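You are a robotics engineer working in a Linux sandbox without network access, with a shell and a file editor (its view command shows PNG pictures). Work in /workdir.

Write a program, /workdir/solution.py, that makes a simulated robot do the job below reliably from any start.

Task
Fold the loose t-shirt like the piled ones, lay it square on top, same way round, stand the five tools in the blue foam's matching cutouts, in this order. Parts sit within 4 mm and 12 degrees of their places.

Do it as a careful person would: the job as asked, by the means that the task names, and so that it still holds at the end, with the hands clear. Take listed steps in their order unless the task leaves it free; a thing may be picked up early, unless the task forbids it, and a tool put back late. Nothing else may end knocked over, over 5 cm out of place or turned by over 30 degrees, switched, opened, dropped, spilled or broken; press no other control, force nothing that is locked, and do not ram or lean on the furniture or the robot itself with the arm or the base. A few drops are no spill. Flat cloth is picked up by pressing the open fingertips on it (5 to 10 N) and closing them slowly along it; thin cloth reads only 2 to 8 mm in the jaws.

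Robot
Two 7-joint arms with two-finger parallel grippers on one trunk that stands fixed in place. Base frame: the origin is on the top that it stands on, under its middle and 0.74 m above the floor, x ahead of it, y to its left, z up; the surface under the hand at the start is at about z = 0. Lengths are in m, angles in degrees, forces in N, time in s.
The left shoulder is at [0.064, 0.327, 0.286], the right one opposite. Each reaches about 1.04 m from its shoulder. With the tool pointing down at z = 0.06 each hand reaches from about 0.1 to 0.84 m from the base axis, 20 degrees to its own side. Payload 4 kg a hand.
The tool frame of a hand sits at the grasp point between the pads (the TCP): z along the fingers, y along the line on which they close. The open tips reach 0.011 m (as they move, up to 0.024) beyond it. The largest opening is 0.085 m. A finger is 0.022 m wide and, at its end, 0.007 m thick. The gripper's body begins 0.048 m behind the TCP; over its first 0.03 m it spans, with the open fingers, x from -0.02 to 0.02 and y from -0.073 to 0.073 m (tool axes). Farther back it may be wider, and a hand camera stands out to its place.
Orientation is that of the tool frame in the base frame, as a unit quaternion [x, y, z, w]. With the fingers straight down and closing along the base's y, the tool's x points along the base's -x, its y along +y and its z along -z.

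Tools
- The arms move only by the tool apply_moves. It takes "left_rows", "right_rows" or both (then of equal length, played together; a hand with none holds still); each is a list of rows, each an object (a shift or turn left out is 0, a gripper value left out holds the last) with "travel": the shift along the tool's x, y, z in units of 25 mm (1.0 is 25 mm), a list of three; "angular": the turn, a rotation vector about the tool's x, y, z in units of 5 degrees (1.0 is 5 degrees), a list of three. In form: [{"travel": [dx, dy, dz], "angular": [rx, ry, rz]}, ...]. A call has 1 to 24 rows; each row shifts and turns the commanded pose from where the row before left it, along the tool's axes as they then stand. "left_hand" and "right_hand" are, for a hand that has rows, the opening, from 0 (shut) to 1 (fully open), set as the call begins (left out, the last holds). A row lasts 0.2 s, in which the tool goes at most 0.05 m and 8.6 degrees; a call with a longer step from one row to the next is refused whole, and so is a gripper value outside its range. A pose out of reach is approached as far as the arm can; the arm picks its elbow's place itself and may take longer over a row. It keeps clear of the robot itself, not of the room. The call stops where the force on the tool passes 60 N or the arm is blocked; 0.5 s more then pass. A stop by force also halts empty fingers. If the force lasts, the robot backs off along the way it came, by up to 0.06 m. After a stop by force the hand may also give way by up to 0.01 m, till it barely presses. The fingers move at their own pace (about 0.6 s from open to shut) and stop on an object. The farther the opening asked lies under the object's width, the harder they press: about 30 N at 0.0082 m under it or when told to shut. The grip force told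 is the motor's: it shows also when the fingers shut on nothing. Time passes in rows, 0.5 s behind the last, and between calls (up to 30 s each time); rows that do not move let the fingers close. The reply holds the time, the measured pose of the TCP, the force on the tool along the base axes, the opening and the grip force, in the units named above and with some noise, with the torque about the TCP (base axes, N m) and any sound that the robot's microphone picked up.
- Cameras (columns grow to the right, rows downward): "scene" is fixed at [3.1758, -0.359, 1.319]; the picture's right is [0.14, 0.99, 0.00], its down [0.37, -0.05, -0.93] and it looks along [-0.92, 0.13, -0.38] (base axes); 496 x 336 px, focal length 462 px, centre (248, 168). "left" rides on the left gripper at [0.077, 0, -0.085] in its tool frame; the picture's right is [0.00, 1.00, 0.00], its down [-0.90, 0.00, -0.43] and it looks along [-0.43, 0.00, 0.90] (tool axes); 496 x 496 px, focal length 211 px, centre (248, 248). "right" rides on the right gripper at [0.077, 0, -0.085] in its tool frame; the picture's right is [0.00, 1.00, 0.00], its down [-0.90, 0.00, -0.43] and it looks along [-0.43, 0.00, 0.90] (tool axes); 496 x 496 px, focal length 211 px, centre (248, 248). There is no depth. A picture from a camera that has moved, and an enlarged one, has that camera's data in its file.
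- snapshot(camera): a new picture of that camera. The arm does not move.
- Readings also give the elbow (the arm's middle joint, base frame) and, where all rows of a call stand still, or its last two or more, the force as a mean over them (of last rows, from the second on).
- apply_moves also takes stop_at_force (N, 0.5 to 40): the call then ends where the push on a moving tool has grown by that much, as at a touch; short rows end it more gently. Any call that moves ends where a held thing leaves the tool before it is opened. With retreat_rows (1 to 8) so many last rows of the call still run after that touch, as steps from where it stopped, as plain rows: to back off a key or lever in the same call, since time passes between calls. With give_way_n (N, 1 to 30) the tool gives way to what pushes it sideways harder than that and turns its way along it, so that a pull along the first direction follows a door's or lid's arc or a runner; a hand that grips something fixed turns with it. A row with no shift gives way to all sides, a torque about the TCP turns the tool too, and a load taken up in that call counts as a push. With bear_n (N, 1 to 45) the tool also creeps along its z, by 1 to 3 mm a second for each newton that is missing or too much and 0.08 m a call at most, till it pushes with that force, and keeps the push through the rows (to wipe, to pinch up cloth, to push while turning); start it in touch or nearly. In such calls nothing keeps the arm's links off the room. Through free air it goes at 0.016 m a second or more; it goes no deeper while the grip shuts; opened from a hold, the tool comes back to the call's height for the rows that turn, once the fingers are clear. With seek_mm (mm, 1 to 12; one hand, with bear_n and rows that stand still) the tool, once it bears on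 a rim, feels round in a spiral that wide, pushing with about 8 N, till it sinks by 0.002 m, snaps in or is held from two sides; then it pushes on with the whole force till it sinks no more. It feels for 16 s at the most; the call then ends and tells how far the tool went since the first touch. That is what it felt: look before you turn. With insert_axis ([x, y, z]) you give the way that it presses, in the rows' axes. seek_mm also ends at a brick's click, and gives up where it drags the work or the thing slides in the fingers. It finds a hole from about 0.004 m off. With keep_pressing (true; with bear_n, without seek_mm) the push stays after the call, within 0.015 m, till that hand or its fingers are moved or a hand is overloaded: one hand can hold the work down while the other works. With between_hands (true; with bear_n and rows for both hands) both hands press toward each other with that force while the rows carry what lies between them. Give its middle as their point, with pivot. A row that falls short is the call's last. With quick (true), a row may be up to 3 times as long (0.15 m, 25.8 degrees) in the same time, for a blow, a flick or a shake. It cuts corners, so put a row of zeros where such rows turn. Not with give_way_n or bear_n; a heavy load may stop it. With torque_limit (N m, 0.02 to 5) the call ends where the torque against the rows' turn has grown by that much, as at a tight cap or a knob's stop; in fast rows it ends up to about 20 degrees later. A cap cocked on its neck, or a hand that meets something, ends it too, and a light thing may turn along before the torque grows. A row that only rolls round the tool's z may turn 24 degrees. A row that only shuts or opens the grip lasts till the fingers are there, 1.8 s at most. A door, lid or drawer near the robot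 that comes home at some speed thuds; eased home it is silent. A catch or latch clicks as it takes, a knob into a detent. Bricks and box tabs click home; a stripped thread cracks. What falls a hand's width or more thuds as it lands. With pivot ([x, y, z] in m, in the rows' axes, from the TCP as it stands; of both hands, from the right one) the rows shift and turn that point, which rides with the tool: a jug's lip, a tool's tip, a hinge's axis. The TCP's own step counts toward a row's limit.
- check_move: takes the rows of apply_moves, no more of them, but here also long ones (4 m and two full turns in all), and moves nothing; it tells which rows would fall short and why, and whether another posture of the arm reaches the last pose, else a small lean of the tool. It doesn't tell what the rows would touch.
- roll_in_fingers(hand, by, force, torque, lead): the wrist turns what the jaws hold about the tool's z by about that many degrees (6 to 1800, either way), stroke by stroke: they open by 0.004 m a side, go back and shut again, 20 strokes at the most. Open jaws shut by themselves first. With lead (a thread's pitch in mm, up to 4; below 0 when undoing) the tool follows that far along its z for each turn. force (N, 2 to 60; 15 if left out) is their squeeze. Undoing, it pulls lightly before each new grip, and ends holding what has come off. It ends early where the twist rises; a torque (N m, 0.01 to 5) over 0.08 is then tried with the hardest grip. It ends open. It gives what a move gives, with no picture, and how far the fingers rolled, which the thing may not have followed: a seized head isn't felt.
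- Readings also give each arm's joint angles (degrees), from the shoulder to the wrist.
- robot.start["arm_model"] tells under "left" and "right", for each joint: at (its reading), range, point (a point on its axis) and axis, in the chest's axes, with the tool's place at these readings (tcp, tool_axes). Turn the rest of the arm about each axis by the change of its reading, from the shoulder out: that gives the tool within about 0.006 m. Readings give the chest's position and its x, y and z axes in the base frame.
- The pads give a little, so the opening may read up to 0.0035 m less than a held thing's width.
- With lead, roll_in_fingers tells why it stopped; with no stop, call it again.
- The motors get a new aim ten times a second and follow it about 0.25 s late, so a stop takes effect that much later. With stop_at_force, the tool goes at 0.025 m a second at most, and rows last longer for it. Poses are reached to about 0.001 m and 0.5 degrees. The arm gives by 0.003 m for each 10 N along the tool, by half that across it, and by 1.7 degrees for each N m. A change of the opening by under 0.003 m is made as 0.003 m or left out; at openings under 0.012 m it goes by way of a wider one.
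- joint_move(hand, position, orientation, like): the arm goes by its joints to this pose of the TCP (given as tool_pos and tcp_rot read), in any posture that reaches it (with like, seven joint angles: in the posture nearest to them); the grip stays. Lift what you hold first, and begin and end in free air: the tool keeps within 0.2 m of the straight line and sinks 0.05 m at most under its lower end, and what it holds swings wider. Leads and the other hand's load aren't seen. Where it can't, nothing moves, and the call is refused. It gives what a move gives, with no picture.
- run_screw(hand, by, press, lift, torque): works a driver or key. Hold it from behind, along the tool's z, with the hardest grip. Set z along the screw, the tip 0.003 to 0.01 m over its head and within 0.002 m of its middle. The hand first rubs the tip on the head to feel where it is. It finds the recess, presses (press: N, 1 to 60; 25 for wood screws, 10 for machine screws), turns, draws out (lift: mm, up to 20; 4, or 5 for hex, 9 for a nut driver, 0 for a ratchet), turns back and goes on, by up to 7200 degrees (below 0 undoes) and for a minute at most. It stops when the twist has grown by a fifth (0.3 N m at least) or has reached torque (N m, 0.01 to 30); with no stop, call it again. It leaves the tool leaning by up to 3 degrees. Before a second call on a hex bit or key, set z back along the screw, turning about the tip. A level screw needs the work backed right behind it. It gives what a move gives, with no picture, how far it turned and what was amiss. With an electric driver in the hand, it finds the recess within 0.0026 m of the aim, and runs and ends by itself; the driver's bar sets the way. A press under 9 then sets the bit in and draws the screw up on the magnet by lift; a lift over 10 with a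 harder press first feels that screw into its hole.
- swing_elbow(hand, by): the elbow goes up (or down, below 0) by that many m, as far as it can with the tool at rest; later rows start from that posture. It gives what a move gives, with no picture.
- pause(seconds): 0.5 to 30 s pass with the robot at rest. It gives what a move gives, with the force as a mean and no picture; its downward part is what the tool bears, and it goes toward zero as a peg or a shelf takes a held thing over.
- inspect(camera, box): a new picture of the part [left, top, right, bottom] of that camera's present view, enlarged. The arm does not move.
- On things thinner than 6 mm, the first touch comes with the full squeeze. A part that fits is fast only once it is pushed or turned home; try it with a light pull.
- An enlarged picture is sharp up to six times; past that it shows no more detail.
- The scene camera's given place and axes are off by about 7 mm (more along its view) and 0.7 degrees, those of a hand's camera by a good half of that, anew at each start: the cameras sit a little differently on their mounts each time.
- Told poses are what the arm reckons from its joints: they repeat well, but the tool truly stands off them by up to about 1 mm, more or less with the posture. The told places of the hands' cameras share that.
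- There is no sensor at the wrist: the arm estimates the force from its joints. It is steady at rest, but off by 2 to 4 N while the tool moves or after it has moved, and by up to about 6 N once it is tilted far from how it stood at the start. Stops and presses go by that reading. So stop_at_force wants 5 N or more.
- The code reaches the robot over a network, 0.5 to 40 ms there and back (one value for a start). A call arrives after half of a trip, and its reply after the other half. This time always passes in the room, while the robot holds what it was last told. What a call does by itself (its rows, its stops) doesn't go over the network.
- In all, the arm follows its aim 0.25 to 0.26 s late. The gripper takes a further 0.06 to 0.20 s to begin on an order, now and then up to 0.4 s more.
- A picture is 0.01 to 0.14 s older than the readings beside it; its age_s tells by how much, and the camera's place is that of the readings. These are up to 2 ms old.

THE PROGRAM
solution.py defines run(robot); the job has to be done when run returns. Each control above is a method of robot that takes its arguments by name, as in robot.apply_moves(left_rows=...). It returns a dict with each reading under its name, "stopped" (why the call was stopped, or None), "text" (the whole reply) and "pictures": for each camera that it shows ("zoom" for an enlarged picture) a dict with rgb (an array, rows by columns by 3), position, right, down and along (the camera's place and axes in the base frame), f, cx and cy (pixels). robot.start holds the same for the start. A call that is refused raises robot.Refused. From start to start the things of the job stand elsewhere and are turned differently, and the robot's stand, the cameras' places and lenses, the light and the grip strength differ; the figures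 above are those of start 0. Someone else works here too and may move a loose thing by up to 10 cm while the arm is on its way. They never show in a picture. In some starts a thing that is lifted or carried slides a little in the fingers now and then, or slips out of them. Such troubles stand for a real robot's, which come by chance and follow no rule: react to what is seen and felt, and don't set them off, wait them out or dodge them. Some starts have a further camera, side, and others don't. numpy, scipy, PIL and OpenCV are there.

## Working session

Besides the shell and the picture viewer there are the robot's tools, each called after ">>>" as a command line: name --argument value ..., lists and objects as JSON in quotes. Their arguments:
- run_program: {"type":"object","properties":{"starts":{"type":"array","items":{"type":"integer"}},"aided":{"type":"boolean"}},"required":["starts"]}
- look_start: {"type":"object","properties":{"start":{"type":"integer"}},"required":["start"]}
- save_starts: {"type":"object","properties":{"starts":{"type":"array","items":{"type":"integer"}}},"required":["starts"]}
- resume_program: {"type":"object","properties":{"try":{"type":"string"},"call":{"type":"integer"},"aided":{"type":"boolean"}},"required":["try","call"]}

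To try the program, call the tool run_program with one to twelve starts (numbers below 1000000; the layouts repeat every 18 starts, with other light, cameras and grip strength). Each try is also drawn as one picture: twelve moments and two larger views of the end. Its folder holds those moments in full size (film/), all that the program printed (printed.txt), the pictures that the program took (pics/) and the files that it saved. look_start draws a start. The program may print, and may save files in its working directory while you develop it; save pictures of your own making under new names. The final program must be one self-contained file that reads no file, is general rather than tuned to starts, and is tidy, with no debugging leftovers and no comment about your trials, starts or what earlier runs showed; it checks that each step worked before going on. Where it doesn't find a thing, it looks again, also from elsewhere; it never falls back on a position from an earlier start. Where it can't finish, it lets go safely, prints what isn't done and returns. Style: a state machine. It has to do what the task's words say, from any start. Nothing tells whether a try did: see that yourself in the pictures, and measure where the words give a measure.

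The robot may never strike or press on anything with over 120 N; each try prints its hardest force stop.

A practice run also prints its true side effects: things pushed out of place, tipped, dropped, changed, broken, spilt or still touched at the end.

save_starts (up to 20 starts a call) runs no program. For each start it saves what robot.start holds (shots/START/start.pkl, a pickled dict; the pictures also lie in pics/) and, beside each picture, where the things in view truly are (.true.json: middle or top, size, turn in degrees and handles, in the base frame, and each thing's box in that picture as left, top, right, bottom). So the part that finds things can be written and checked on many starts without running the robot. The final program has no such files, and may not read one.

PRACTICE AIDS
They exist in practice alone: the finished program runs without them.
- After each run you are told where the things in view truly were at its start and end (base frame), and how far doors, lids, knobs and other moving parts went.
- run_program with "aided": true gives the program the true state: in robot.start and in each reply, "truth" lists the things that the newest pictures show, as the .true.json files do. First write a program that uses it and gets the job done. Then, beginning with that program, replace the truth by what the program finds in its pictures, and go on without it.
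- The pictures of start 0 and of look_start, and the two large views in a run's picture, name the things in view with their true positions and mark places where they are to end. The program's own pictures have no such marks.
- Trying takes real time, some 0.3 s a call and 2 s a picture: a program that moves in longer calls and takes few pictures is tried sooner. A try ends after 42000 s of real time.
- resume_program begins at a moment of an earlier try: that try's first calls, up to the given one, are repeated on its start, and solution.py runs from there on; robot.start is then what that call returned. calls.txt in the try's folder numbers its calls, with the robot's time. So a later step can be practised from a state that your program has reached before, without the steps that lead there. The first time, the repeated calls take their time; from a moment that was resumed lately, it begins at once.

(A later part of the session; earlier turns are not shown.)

View /workdir/v/a.png

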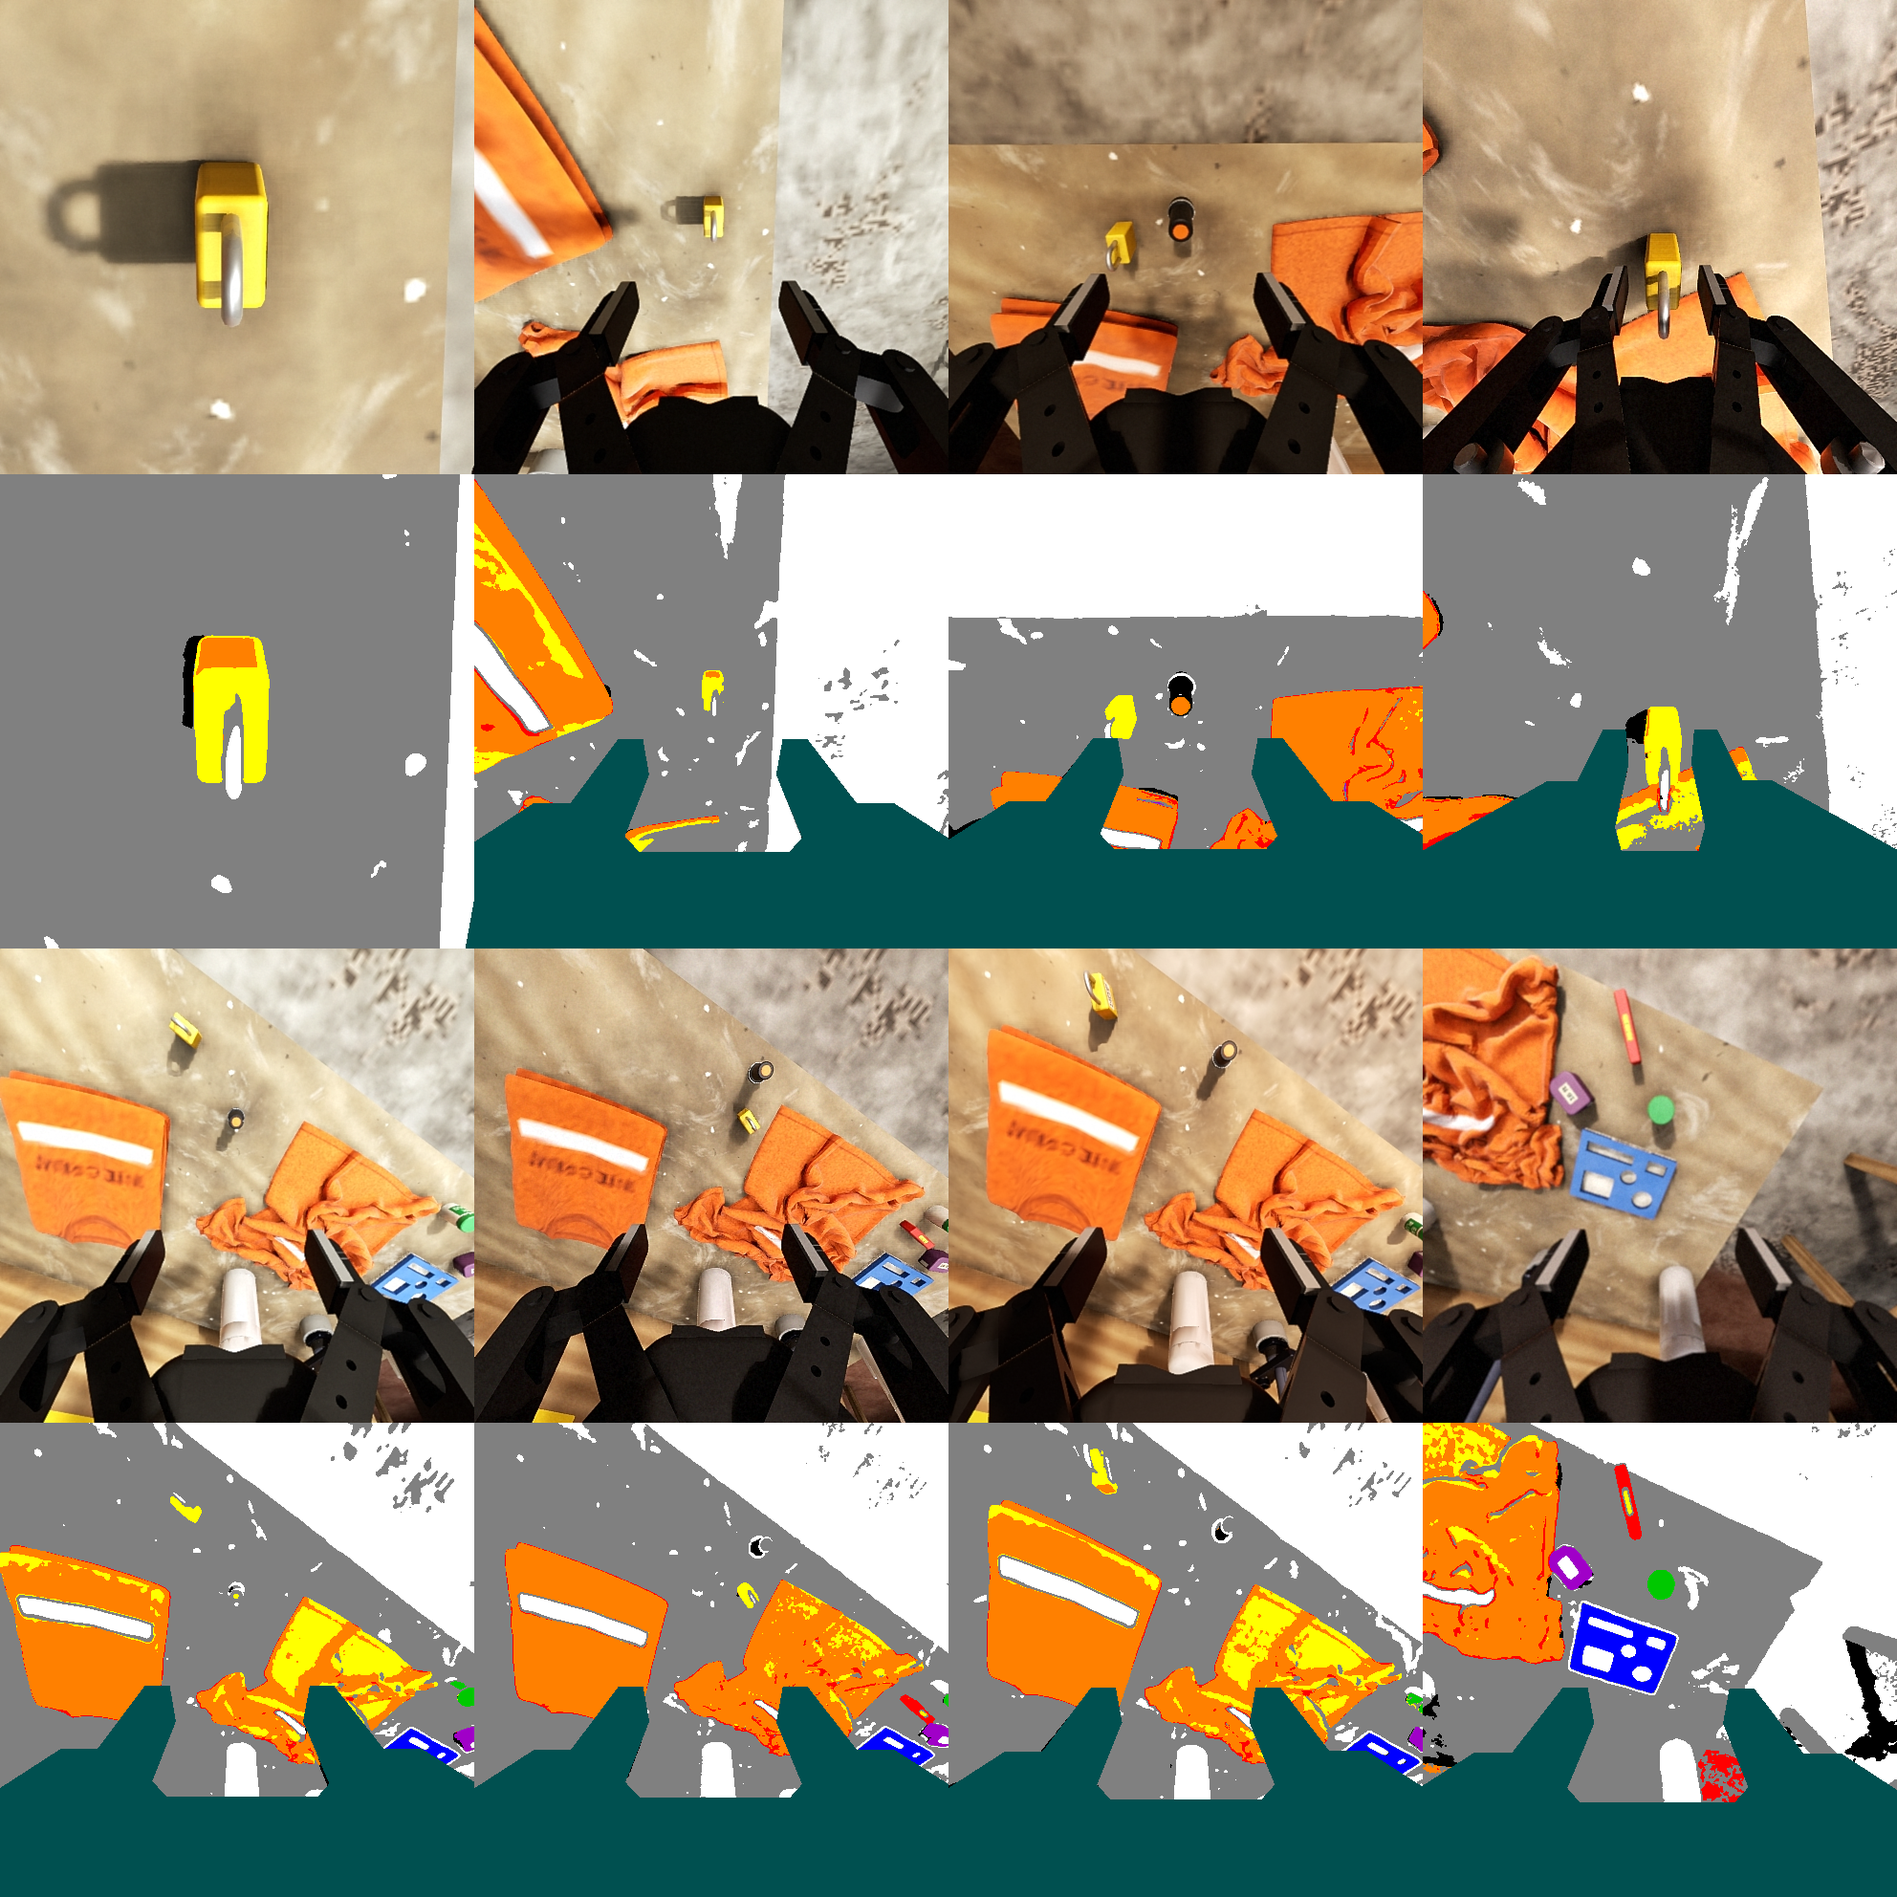

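```bash
cd /workdir; ls -la . fin dev runs | head -120; wc -l fin/*.py dev/*.py
```

```text
.:
total 68
drwxr-xr-x  9 agent agent  4096 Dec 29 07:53 .
drwxr-xr-x 22 root  root   4096 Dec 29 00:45 ..
drwxr-xr-x  2 agent agent  4096 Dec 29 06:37 dev
drwxr-xr-x  2 agent agent  4096 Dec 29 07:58 fin
drwxr-xr-x  2 agent agent  4096 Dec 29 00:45 pics
drwxr-xr-x 64 agent agent  4096 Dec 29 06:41 runs
drwxr-xr-x 40 agent agent  4096 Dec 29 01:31 shots
-rw-r--r--  1 agent agent 29607 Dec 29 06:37 solution.py
drwxr-xr-x  3 agent agent  4096 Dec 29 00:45 start0
drwxr-xr-x  2 agent agent  4096 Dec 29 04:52 v

dev:
total 108
drwxr-xr-x 2 agent agent  4096 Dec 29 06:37 .
drwxr-xr-x 9 agent agent  4096 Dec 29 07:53 ..
-rw-r--r-- 1 agent agent  1179 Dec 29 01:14 e1.py
-rw-r--r-- 1 agent agent  4533 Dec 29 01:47 e2.py
-rw-r--r-- 1 agent agent  7105 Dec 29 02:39 e3.py
-rw-r--r-- 1 agent agent  3879 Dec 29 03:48 e4.py
-rw-r--r-- 1 agent agent  4357 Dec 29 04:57 e5.py
-rw-r--r-- 1 agent agent 10154 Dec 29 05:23 e6.py
-rw-r--r-- 1 agent agent 12306 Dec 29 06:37 e7.py
-rw-r--r-- 1 agent agent  4002 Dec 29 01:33 fake.py
-rw-r--r-- 1 agent agent 16275 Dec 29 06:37 lib0.py
-rw-r--r-- 1 agent agent   332 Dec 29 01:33 mk.py
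-rw-r--r-- 1 agent agent   503 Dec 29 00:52 mont.py
-rw-r--r-- 1 agent agent   501 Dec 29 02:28 sh.py
-rw-r--r-- 1 agent agent   810 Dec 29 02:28 td.py
-rw-r--r-- 1 agent agent  1700 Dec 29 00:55 vis.py

fin:
total 32
drwxr-xr-x 2 agent agent 4096 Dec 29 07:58 .
drwxr-xr-x 9 agent agent 4096 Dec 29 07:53 ..
-rw-r--r-- 1 agent agent 2731 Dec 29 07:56 a_base.py
-rw-r--r-- 1 agent agent 9127 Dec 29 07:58 b_view.py
-rw-r--r-- 1 agent agent 6332 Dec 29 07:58 c_tools.py

runs:
total 256
drwxr-xr-x 64 agent agent 4096 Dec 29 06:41 .
drwxr-xr-x  9 agent agent 4096 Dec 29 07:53 ..
drwxr-xr-x  3 agent agent 4096 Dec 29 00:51 002_start1
drwxr-xr-x  4 agent agent 4096 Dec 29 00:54 003_start0
drwxr-xr-x  4 agent agent 4096 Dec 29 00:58 004_start0
drwxr-xr-x  4 agent agent 4096 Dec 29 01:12 005_start3
drwxr-xr-x  4 agent agent 4096 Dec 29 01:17 006_start15
drwxr-xr-x  4 agent agent 4096 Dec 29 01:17 006_start7
drwxr-xr-x  4 agent agent 4096 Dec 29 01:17 006_start8
drwxr-xr-x  4 agent agent 4096 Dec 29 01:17 006_start9
drwxr-xr-x  4 agent agent 4096 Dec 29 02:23 008_start0
drwxr-xr-x  4 agent agent 4096 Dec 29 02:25 008_start1
drwxr-xr-x  4 agent agent 4096 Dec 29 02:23 008_start13
drwxr-xr-x  4 agent agent 4096 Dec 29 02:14 008_start14
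drwxr-xr-x  4 agent agent 4096 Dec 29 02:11 008_start3
drwxr-xr-x  4 agent agent 4096 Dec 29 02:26 008_start4
drwxr-xr-x  4 agent agent 4096 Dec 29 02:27 008_start43
drwxr-xr-x  4 agent agent 4096 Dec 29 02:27 008_start7
drwxr-xr-x  4 agent agent 4096 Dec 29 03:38 009_start0
drwxr-xr-x  4 agent agent 4096 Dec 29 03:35 009_start1
drwxr-xr-x  4 agent agent 4096 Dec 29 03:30 009_start13
drwxr-xr-x  4 agent agent 4096 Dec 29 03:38 009_start14
drwxr-xr-x  4 agent agent 4096 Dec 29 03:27 009_start187
drwxr-xr-x  4 agent agent 4096 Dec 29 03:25 009_start2
drwxr-xr-x  4 agent agent 4096 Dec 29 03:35 009_start3
drwxr-xr-x  4 agent agent 4096 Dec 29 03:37 009_start4
drwxr-xr-x  4 agent agent 4096 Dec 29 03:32 009_start43
drwxr-xr-x  4 agent agent 4096 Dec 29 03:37 009_start5
drwxr-xr-x  4 agent agent 4096 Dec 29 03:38 009_start7
drwxr-xr-x  4 agent agent 4096 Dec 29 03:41 009_start9
drwxr-xr-x  4 agent agent 4096 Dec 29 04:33 010_start0
drwxr-xr-x  4 agent agent 4096 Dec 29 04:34 010_start1
drwxr-xr-x  4 agent agent 4096 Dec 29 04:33 010_start13
drwxr-xr-x  4 agent agent 4096 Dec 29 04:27 010_start14
drwxr-xr-x  4 agent agent 4096 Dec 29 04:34 010_start3
drwxr-xr-x  4 agent agent 4096 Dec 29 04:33 010_start4
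drwxr-xr-x  4 agent agent 4096 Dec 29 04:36 010_start43
drwxr-xr-x  4 agent agent 4096 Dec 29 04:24 010_start7
drwxr-xr-x  4 agent agent 4096 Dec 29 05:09 011_start0
drwxr-xr-x  4 agent agent 4096 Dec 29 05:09 011_start1
drwxr-xr-x  4 agent agent 4096 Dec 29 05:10 011_start13
drwxr-xr-x  4 agent agent 4096 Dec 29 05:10 011_start14
drwxr-xr-x  4 agent agent 4096 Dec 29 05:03 011_start3
drwxr-xr-x  4 agent agent 4096 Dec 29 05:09 011_start7
drwxr-xr-x  4 agent agent 4096 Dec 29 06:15 012_start0
drwxr-xr-x  4 agent agent 4096 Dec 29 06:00 012_start1
drwxr-xr-x  4 agent agent 4096 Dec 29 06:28 012_start13
drwxr-xr-x  4 agent agent 4096 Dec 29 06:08 012_start14
drwxr-xr-x  4 agent agent 4096 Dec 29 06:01 012_start187
drwxr-xr-x  4 agent agent 4096 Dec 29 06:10 012_start3
drwxr-xr-x  4 agent agent 4096 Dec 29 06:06 012_start4
drwxr-xr-x  4 agent agent 4096 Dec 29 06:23 012_start43
drwxr-xr-x  4 agent agent 4096 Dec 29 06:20 012_start7
drwxr-xr-x  4 agent agent 4096 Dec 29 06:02 012_start9
drwxr-xr-x  4 agent agent 4096 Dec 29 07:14 013_start0
drwxr-xr-x  4 agent agent 4096 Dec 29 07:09 013_start1
drwxr-xr-x  4 agent agent 4096 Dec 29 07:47 013_start13
drwxr-xr-x  4 agent agent 4096 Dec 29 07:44 013_start14
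drwxr-xr-x  4 agent agent 4096 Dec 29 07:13 013_start187
drwxr-xr-x  4 agent agent 4096 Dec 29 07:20 013_start3
drwxr-xr-x  4 agent agent 4096 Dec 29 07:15 013_start4
drwxr-xr-x  4 agent agent 4096 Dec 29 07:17 013_start43
drwxr-xr-x  4 agent agent 4096 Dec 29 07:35 013_start7
drwxr-xr-x  4 agent agent 4096 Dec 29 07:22 013_start9
   87 fin/a_base.py
  207 fin/b_view.py
  135 fin/c_tools.py
   22 dev/e1.py
   69 dev/e2.py
   83 dev/e3.py
   41 dev/e4.py
   52 dev/e5.py
  117 dev/e6.py
  153 dev/e7.py
   60 dev/fake.py
  257 dev/lib0.py
    5 dev/mk.py
   12 dev/mont.py
   10 dev/sh.py
   15 dev/td.py
   27 dev/vis.py
 1352 total
```

```bash
cd /workdir; cat fin/a_base.py fin/b_view.py
```

```text
"""Fold the loose t-shirt onto its pile, then stand the five tools in the foam's cutouts.

The shirt is folded in the air, in three two-handed drapes: by the hem to spread its shoulders,
by the shoulders to halve it, and by one side edge to fold the sides under while it goes down on
the pile. That needs a clear table and the pile within reach of both hands, so tools, foam and
pile are moved first, and foam and pile are put back afterwards. Everything is found with the
hand cameras. Lengths are in m and angles in degrees; the class Job holds the state machine.
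"""
from dataclasses import dataclass

import cv2
import numpy as np
from scipy.optimize import least_squares, minimize
from scipy.spatial.transform import Rotation

HANDS = ('left', 'right')
SIDE = {'left': 1, 'right': -1}
X, Y, Z = np.eye(3)
TABLE = (-0.17, 0.60, -0.40, 1.00)      # regions are (x from, x to, y from, y to)


class Setback(Exception):
    """A step did not work as it should."""


# ---------------------------------------------------------------------------------- geometry

def vec(x, y, z=0.0):
    return np.array([x, y, z], float)


def at_height(point, z):
    return vec(point[0], point[1], z)


def heading(angle):
    return vec(np.cos(np.radians(angle)), np.sin(np.radians(angle)))


def angle_of(v):
    return np.degrees(np.arctan2(v[1], v[0]))


def apart(a, b):
    """Distance on the table."""
    return np.hypot(a[0] - b[0], a[1] - b[1])


def wrap(angle, period=360):
    return (angle + period / 2) % period - period / 2


def turn(rotation_vector):
    return Rotation.from_rotvec(rotation_vector, degrees=True).as_matrix()


def turn_between(a, b):
    """The rotation vector from axes a to axes b, in a's axes."""
    return Rotation.from_matrix(a.T @ b).as_rotvec(degrees=True)


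def around(point, half):
    return point[0] - half, point[0] + half, point[1] - half, point[1] + half


def inside(point, region, margin=0.0):
    x, y = point[..., 0], point[..., 1]
    return ((x > region[0] + margin) & (x < region[1] - margin)
            & (y > region[2] + margin) & (y < region[3] - margin))


def block(xs, ys, zs):
    return np.array([[x, y, z] for x in xs for y in ys for z in zs])


def prism(length, width, corner, low, high):
    """Corners of an upright prism with rounded edges; a cylinder if corner is half the width."""
    rim = np.array([heading(a)[:2] for a in np.arange(7.5, 360, 15)])
    rim = np.sign(rim) * (np.array([length, width]) / 2 - corner) + rim * corner
    return np.array([[x, y, z] for x, y in rim for z in (low, high)])


def fingertip_reach(gap):
    """How far the fingertips reach beyond the TCP at this opening."""
    return np.sqrt(0.05706 ** 2 - (gap / 2 - 0.005) ** 2) - 0.032


# ---------------------------------------------------------------------------------- pictures

# Tests on r = log(red / green) and b = log(blue / green), both zero on the table, and brightness v.
COLOURS = {
    'cloth': lambda r, b, v: (r - b / 2 > 0.38) & (r > 0.15) & (b < 0.02),
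    'red': lambda r, b, v: (r > 0.3) & (b > -0.32) & (b < 0.3) & (v > 70),
    'purple': lambda r, b, v: (r > 0.04) & (b > 0.27) & (r + b > 0.45),
    'green': lambda r, b, v: (r < -0.3) & (b < 0.22),
    'yellow': lambda r, b, v: (b < -0.36) & (r < 0.3) & (r > -0.35) & (v > 70),
    'blue': lambda r, b, v: (r < -0.25) & (b > 0.35),
    'black': lambda r, b, v: (v < 62) & (r < 0.5) & (r > -0.35),
    'white': lambda r, b, v: (b > 0.09) & (b < 0.42) & (abs(r + 0.08) < 0.16) & (v > 62),
}


def colour_mask(tones, *names):
    return np.any([COLOURS[name](*np.moveaxis(tones, -1, 0)) for name in names], axis=0)


def chroma(rgb):
    return np.log((rgb[..., ::2] + 8) / (rgb[..., 1:2] + 8))


def closed(mask, size):
    disc = cv2.getStructuringElement(cv2.MORPH_ELLIPSE, (int(size) | 1,) * 2)
    return cv2.morphologyEx(mask.astype(np.uint8), cv2.MORPH_CLOSE, disc) > 0


def opened(mask, size):
    return ~closed(~mask, size)


def outlines(mask):
    """Outer contours of a mask's patches, the largest first."""
    found = cv2.findContours(mask.astype(np.uint8), cv2.RETR_EXTERNAL, cv2.CHAIN_APPROX_NONE)[0]
    return sorted(found, key=cv2.contourArea, reverse=True)


def paint_hull(canvas, pixels, value):
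    hull = cv2.convexHull(np.round(np.clip(pixels, -2e4, 2e4) * 16).astype(np.int32))
    cv2.fillConvexPoly(canvas, hull, value, cv2.LINE_8, 4)


class View:
    """A hand camera's picture, placed in the base frame."""

    def __init__(self, picture, tcp, axes, gap, mount, tint):
        self.rgb = np.asarray(picture['rgb'], np.float32)
        self.focal = picture['f']
        self.middle = np.array([picture['cx'], picture['cy']]) - 0.5
        told = np.array([picture['right'], picture['down'], picture['along']]).T
        self.told = np.array(picture['position']), Rotation.from_matrix(told).as_matrix()
        self.remount(mount)
        self.clear = self.past_the_hand(tcp, axes, gap)
        self.retint(tint)

    def remount(self, mount):
        """Corrects the told place by a shift and a turn in the camera's own axes."""
        position, axes = self.told
        self.position, self.axes = position + axes @ mount[:3], axes @ turn(mount[3:])

    def retint(self, tint):
        smooth = cv2.GaussianBlur(self.rgb, (0, 0), 0.5 + self.focal / 1000)
        self.tones = np.dstack([chroma(smooth) - tint, smooth.max(axis=2)]).astype(np.float32)

    def past_the_hand(self, tcp, axes, gap):
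        """The pixels that the hand itself doesn't hide."""
        half, tip = gap / 2, fingertip_reach(gap)
        pad = block((-0.013, 0.013), (half - 0.002, half + 0.012), (tip + 0.002, -0.04))
        links = np.vstack([block((0.0, 0.017), (half, half + 0.022), (tip - 0.045,)),
                           block((0.0, 0.02), (0.005, 0.075), (-0.064, -0.085))])
        palm = block((-0.03, 0.02), (-0.05, 0.05), (-0.052, -0.085))
        canvas = np.ones(self.rgb.shape[:2], np.uint8)
        for part in (pad, links, pad * (1, -1, 1), links * (1, -1, 1), palm):
            paint_hull(canvas, self.pixels(tcp + part @ axes.T), 0)
        return canvas > 0

    def pixels(self, points):
        local = (points - self.position) @ self.axes
        return self.middle + self.focal * local[..., :2] / np.maximum(local[..., 2:], 1e-3)

    def points(self, pixels, z):
        """Where the pixels' rays come down to the height z."""
        flat = (np.asarray(pixels, float) - self.middle) / self.focal
        rays = np.concatenate([flat, np.ones_like(flat[..., :1])], axis=-1) @ self.axes.T
        return self.position + rays * (z - self.position[2]) / np.minimum(rays[..., 2:], -1e-3)


class Plan:
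    """A level plane as seen from above, put together from views. Rows run along x, columns along y."""

    def __init__(self, views, region, z, cell=0.001):
        self.origin, self.cell = vec(region[0], region[2], z), cell
        x, y = np.meshgrid(np.arange(*region[:2], cell), np.arange(*region[2:], cell), indexing='ij')
        self.grid = np.dstack([x, y, np.full_like(x, z)])
        self.rgb, self.tones = np.zeros((2,) + self.grid.shape, np.float32)
        nearest = np.full(x.shape, np.inf)
        for view in views:
            pixels = view.pixels(self.grid).astype(np.float32)
            distance = np.linalg.norm(self.grid - view.position, axis=2)
            shown = cv2.remap(view.clear.astype(np.uint8), pixels, None, cv2.INTER_NEAREST) > 0
            better = shown & (distance < nearest)
            nearest[better] = distance[better]
            for mine, its in ((self.rgb, view.rgb), (self.tones, view.tones)):
                mine[better] = cv2.remap(its, pixels, None, cv2.INTER_LINEAR, None, cv2.BORDER_REPLICATE)[better]
        self.seen = np.isfinite(nearest)

    def mask(self, *colours):
        return colour_mask(self.tones, *colours) & self.seen

    def points(self, contour):
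        columns, rows = np.reshape(contour, (-1, 2)).T
        return self.origin + self.cell * np.column_stack([rows, columns, np.zeros(len(rows))])

    def filled(self, contour):
        return cv2.drawContours(np.zeros(self.seen.shape, np.uint8), [contour], -1, 1, -1) > 0


def table_tint(view):
    """The table's colour in this camera, from a view that shows mostly table."""
    plan = Plan([view], TABLE, 0.0, 0.004)
    rgb = plan.rgb[plan.seen & (plan.rgb.min(axis=2) > 50)]
    tones = chroma(rgb)
    return np.median(tones[(abs(tones - (0.15, -0.25)) < 0.25).all(axis=1)], axis=0)


@dataclass
class Patch:
    """A rectangle on the table; yaw is the heading of its long side."""
    centre: np.ndarray
    yaw: float
    length: float
    width: float

    def distance(self, points):
        local = abs((points - self.centre) @ turn(Z * self.yaw))[..., :2]
        return np.linalg.norm(np.maximum(local - (self.length / 2, self.width / 2), 0), axis=-1)


def patch_of(points, trim=0.0):
    """The rectangle round an outline; trim leaves out that percentage of it on each side."""
    def spans(yaw):
        return np.percentile((points @ turn(Z * yaw))[:, :2], (trim, 100 - trim), axis=0)

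    rough = cv2.minAreaRect(np.float32(points[:, :2] * 1000))[2]
    yaw = min(rough + np.arange(-8, 8.1, 0.25), key=lambda a: np.prod(np.ptp(spans(a), axis=0)))
    size = np.ptp(spans(yaw), axis=0)
    centre = turn(Z * yaw) @ vec(*spans(yaw).mean(axis=0))
    return Patch(centre, wrap(yaw + 90 * (size[1] > size[0]), 180), size.max(), size.min())


# -------------------------------------------------------------------------------------- foam

FOAM_TOP, FOAM_FLOOR = 0.022, 0.008


@dataclass
class Foam:
    outline: Patch
    cutouts: dict       # a Patch for each tool whose cutout shows empty


def find_foam(view):
    rough = Plan([view], TABLE, FOAM_TOP, 0.003)
    patches = outlines(closed(rough.mask('blue'), 3))
    if not patches or cv2.contourArea(patches[0]) * rough.cell ** 2 < 0.006:
        return None
    plan = Plan([view], around(patch_of(rough.points(patches[0])).centre, 0.14), FOAM_TOP, 0.0004)
    blue = plan.mask('blue')
    blueness, light = plan.rgb[..., 2] - plan.rgb[..., 0], plan.rgb[..., 1]
    sure = opened(blue & (light > 0.6 * np.median(light[blue])), 13).astype(np.float32)
    top = blue
    for value in (blueness, light):     # the walls are blue too, but darker than the top near them
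        usual = cv2.blur(value * sure, (41, 41)) / (cv2.blur(sure, (41, 41)) + 1e-6)
        top = top & (value > 0.72 * usual)
    rim = outlines(opened(top, 5))[0]
    foam = Foam(patch_of(plan.points(rim), 2), {})
    for contour in outlines(opened(plan.filled(rim) & ~top, 9)):
        hole = patch_of(plan.points(contour), 4)
        for tool in TOOLS:
            play = np.array([hole.length, hole.width]) - tool.size[:2]
            if (play > -0.001).all() and (play < 0.008).all():
                if tool.round:
                    hole.centre = at_height(plan.grid[plan.filled(contour)].mean(axis=0), 0)
                foam.cutouts[tool.name] = hole
    return foam


def fit_mount(views, foams):
    """The camera's error on its mount that makes all views agree about the cutouts, and what is left."""
    names = [t.name for t in TOOLS if all(t.name in foam.cutouts for foam in foams)]
    if len(names) < 3:
        raise Setback('too few cutouts seen')
    pixels = [view.pixels(np.array([at_height(foam.cutouts[n].centre, FOAM_TOP) for n in names]))
              for view, foam in zip(views, foams)]
    usual = np.array([0.004] * 3 + [0.4] * 3)

    def misfit(mount):
        for view in views:
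            view.remount(mount)
        places = np.array([view.points(p, FOAM_TOP) for view, p in zip(views, pixels)])[..., :2]
        return np.append((places - places.mean(axis=0)).ravel(), 0.0003 * mount / usual)

    fit = least_squares(misfit, np.zeros(6), x_scale=usual)
    return fit.x, abs(misfit(fit.x)[:-6]).max()
```

```bash
cd /workdir; cat fin/c_tools.py; cat /tmp/h.py
```

```text
# ------------------------------------------------------------------------------------- tools

@dataclass
class Tool:
    name: str
    size: tuple         # length, width and height when it stands
    grip: float         # how far above its foot the fingertips take it
    parts: list         # (colour, corners over its foot) of convex parts, the most telling first
    marks: tuple = ()   # further colours that show on it

    @property
    def round(self):
        return self.size[0] == self.size[1]

    @property
    def rests(self):
        """The ways it can lie on a level top, standing first."""
        return [turn(r) for r in ([0 * Z, 90 * Y] if self.round else [0 * Z, 90 * Y, 90 * X, 180 * X])]


SHACKLE_LEG = prism(0.006, 0.006, 0.003, 0.044, 0.068)
TOOLS = [
    Tool('level', (0.09, 0.018, 0.034), 0.021,
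         [('red', prism(0.09, 0.018, 0.002, 0, 0.032)), ('yellow', prism(0.03, 0.008, 0.001, 0.029, 0.034))]),
    Tool('tape', (0.06, 0.05, 0.034), 0.021,
         [('purple', prism(0.06, 0.05, 0.012, 0, 0.033)), ('white', prism(0.026, 0.018, 0.001, 0.033, 0.034))]),
    Tool('jar', (0.044, 0.044, 0.057), 0.030,
         [('green', prism(0.044, 0.044, 0.022, 0.046, 0.057)), ('white', prism(0.042, 0.042, 0.021, 0, 0.046))]),
    Tool('penlight', (0.031, 0.031, 0.072), 0.036,
         [('black', prism(0.024, 0.024, 0.012, 0.016, 0.07)), ('black', prism(0.031, 0.031, 0.0155, 0, 0.016)),
          ('cloth', prism(0.014, 0.014, 0.007, 0.07, 0.072))], ('white',)),
    Tool('padlock', (0.038, 0.022, 0.076), 0.026,
         [('yellow', prism(0.038, 0.022, 0.002, 0, 0.044)), ('white', SHACKLE_LEG + 0.012 * X),
          ('white', SHACKLE_LEG - 0.012 * X), ('white', prism(0.024, 0.006, 0.003, 0.068, 0.076))]),
]


@dataclass
class Sighting:
    tool: Tool
    centre: np.ndarray
    axes: np.ndarray
    quality: float = 0.0

    @property
    def stands(self):
        return self.axes[2, 2] > 0.9

    @property
    def height(self):
        return abs(self.axes[2]) @ self.tool.size

    @property
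    def foot(self):
        return self.centre - Z * self.height / 2

    @property
    def footprint(self):
        first, second = np.argsort(abs(self.axes[2]))[:2]
        return Patch(self.centre, angle_of(self.axes[:, first]), self.tool.size[first], self.tool.size[second])

    def parts(self):
        return [self.centre + (corners - Z * self.tool.size[2] / 2) @ self.axes.T for _, corners in self.tool.parts]


class Match:
    """Scores poses of a tool by how well its drawn parts cover their colours near a patch of the view."""

    def __init__(self, view, tool, patch):
        self.view, self.tool = view, tool
        reach = 0.075 * view.focal / view.position[2]
        middle = patch.reshape(-1, 2).mean(axis=0)
        self.corner = np.maximum(middle - reach, 0).astype(int)
        window = np.s_[self.corner[1]:int(middle[1] + reach), self.corner[0]:int(middle[0] + reach)]
        tones, self.clear = view.tones[window], view.clear[window]
        colours = [colour for colour, _ in tool.parts]
        foreign = ~colour_mask(tones, *colours, *tool.marks)
        self.merit = np.zeros((len(colours) + 1,) + foreign.shape, np.float32)
        for k, colour in enumerate(colours, 1):
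            merit = (colour_mask(tones, colour) * 1.0 - foreign) * self.clear * (1 if colour == colours[0] else 0.5)
            self.merit[k] = cv2.GaussianBlur(merit, (0, 0), reach / 100)
        self.patch = cv2.drawContours(np.zeros(foreign.shape, np.uint8), [patch - self.corner], -1, 1, -1) > 0
        self.own = colour_mask(tones, colours[0]) & self.clear
        self.middle = np.argwhere(self.patch).mean(axis=0)[::-1] + self.corner

    def draw(self, sighting):
        canvas = np.zeros(self.clear.shape, np.uint8)
        parts = sighting.parts()
        toward = (self.view.position - sighting.centre) @ sighting.axes[:, 2]
        for k in np.argsort([corners[:, 2].mean() * toward for _, corners in self.tool.parts]):
            paint_hull(canvas, self.view.pixels(parts[k]) - self.corner, int(k) + 1)
        return canvas

    def score(self, sighting):
        canvas = self.draw(sighting)
        rows, columns = np.nonzero(canvas)
        return self.merit[canvas[rows, columns], rows, columns].sum()

    def fit(self, rest, floor):
        """The best pose for one way of resting on a top at the height floor."""
        def pose(x, y, yaw):
            return Sighting(self.tool, vec(x, y, floor + abs(rest[2]) @ self.tool.size / 2), turn(Z * yaw) @ rest)

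        def on_patch(yaw):
            part = pose(0, 0, yaw).parts()[0].mean(axis=0)
            return np.append((self.view.points(self.middle, part[2]) - part)[:2], yaw)

        yaws = [0] if self.tool.round and rest[2, 2] > 0.9 else np.arange(0, 360, 15)
        best = max(map(on_patch, yaws), key=lambda p: self.score(pose(*p)))
        for step in (1, 0.25):
            simplex = best + np.vstack([np.zeros(3), np.diag([0.004, 0.004, 8]) * step])
            best = minimize(lambda p: -self.score(pose(*p)), best, method='Nelder-Mead',
                            options={'initial_simplex': simplex, 'maxfev': 60}).x
        found = pose(*best)
        drawn = self.draw(found) > 0
        possible = (abs(self.merit).max(axis=0) * drawn).sum() + (self.own & self.patch & ~drawn).sum()
        found.quality = self.score(found) / (possible + 1)
        return found


def find_tool(view, tool, region=TABLE, floors=lambda place: (0.0,), rests=None):
    """The best sighting of the tool within the region, or None. floors(place) gives what it may rest on."""
    mask = colour_mask(view.tones, tool.parts[0][0]) & view.clear
    per_metre = view.focal / view.position[2]
    found = []
    for patch in outlines(opened(closed(mask, 0.011 * per_metre), 0.005 * per_metre)):
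        rim = view.points(patch.reshape(-1, 2), tool.size[2] / 2)
        place, area = rim.mean(axis=0), cv2.contourArea(np.float32(rim[:, :2]))
        if 0.0003 < area < 0.009 and inside(place, region):
            match = Match(view, tool, patch)
            fits = [match.fit(rest, floor) for rest in tool.rests[:rests] for floor in floors(place)]
            found.append(max(fits, key=lambda s: s.quality + 0.04 * s.stands))
    return max((s for s in found if s.quality > 0.45), key=lambda s: s.quality, default=None)


import sys,json,glob,os,pickle,time; sys.path.insert(0,'/workdir/dev')
for f in sorted(glob.glob('/workdir/fin/[a-d]_*.py')): exec(open(f).read())
from vis import W,tile,lab
np.set_printoptions(precision=2,suppress=True,linewidth=150)
def V(f,mount=np.zeros(6),tint=np.zeros(2)):
    j=json.load(open(f+'.json')); v=View(pickle.load(open(f+'.pkl','rb')),np.array(j['pos']),np.array(j['rot']),j['gap'],mount,tint); v.truth=j['truth']; return v
def cal(d,h):
    tint=table_tint(V(d+'sv'+h)); vs=[V(d+f'cal{h}{k}',tint=tint) for k in range(4)]; fs=[find_foam(v) for v in vs]
    return fit_mount(vs,fs)[0],tint
def over(v,s,size=300,half=.07):
    im=v.rgb.astype(np.uint8).copy(); c=v.pixels(s.centre); r=half*v.focal/np.linalg.norm(v.position-s.centre); k=size/2/r
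    im=cv2.warpAffine(im,np.float32([[k,0,size/2-k*c[0]],[0,k,size/2-k*c[1]]]),(size,size),flags=cv2.INTER_CUBIC)
    for P in s.parts(): cv2.polylines(im,[cv2.convexHull(np.int32(((v.pixels(P)-c)*k+size/2)*16))],True,(0,255,255),1,cv2.LINE_AA,4)
    return im
```

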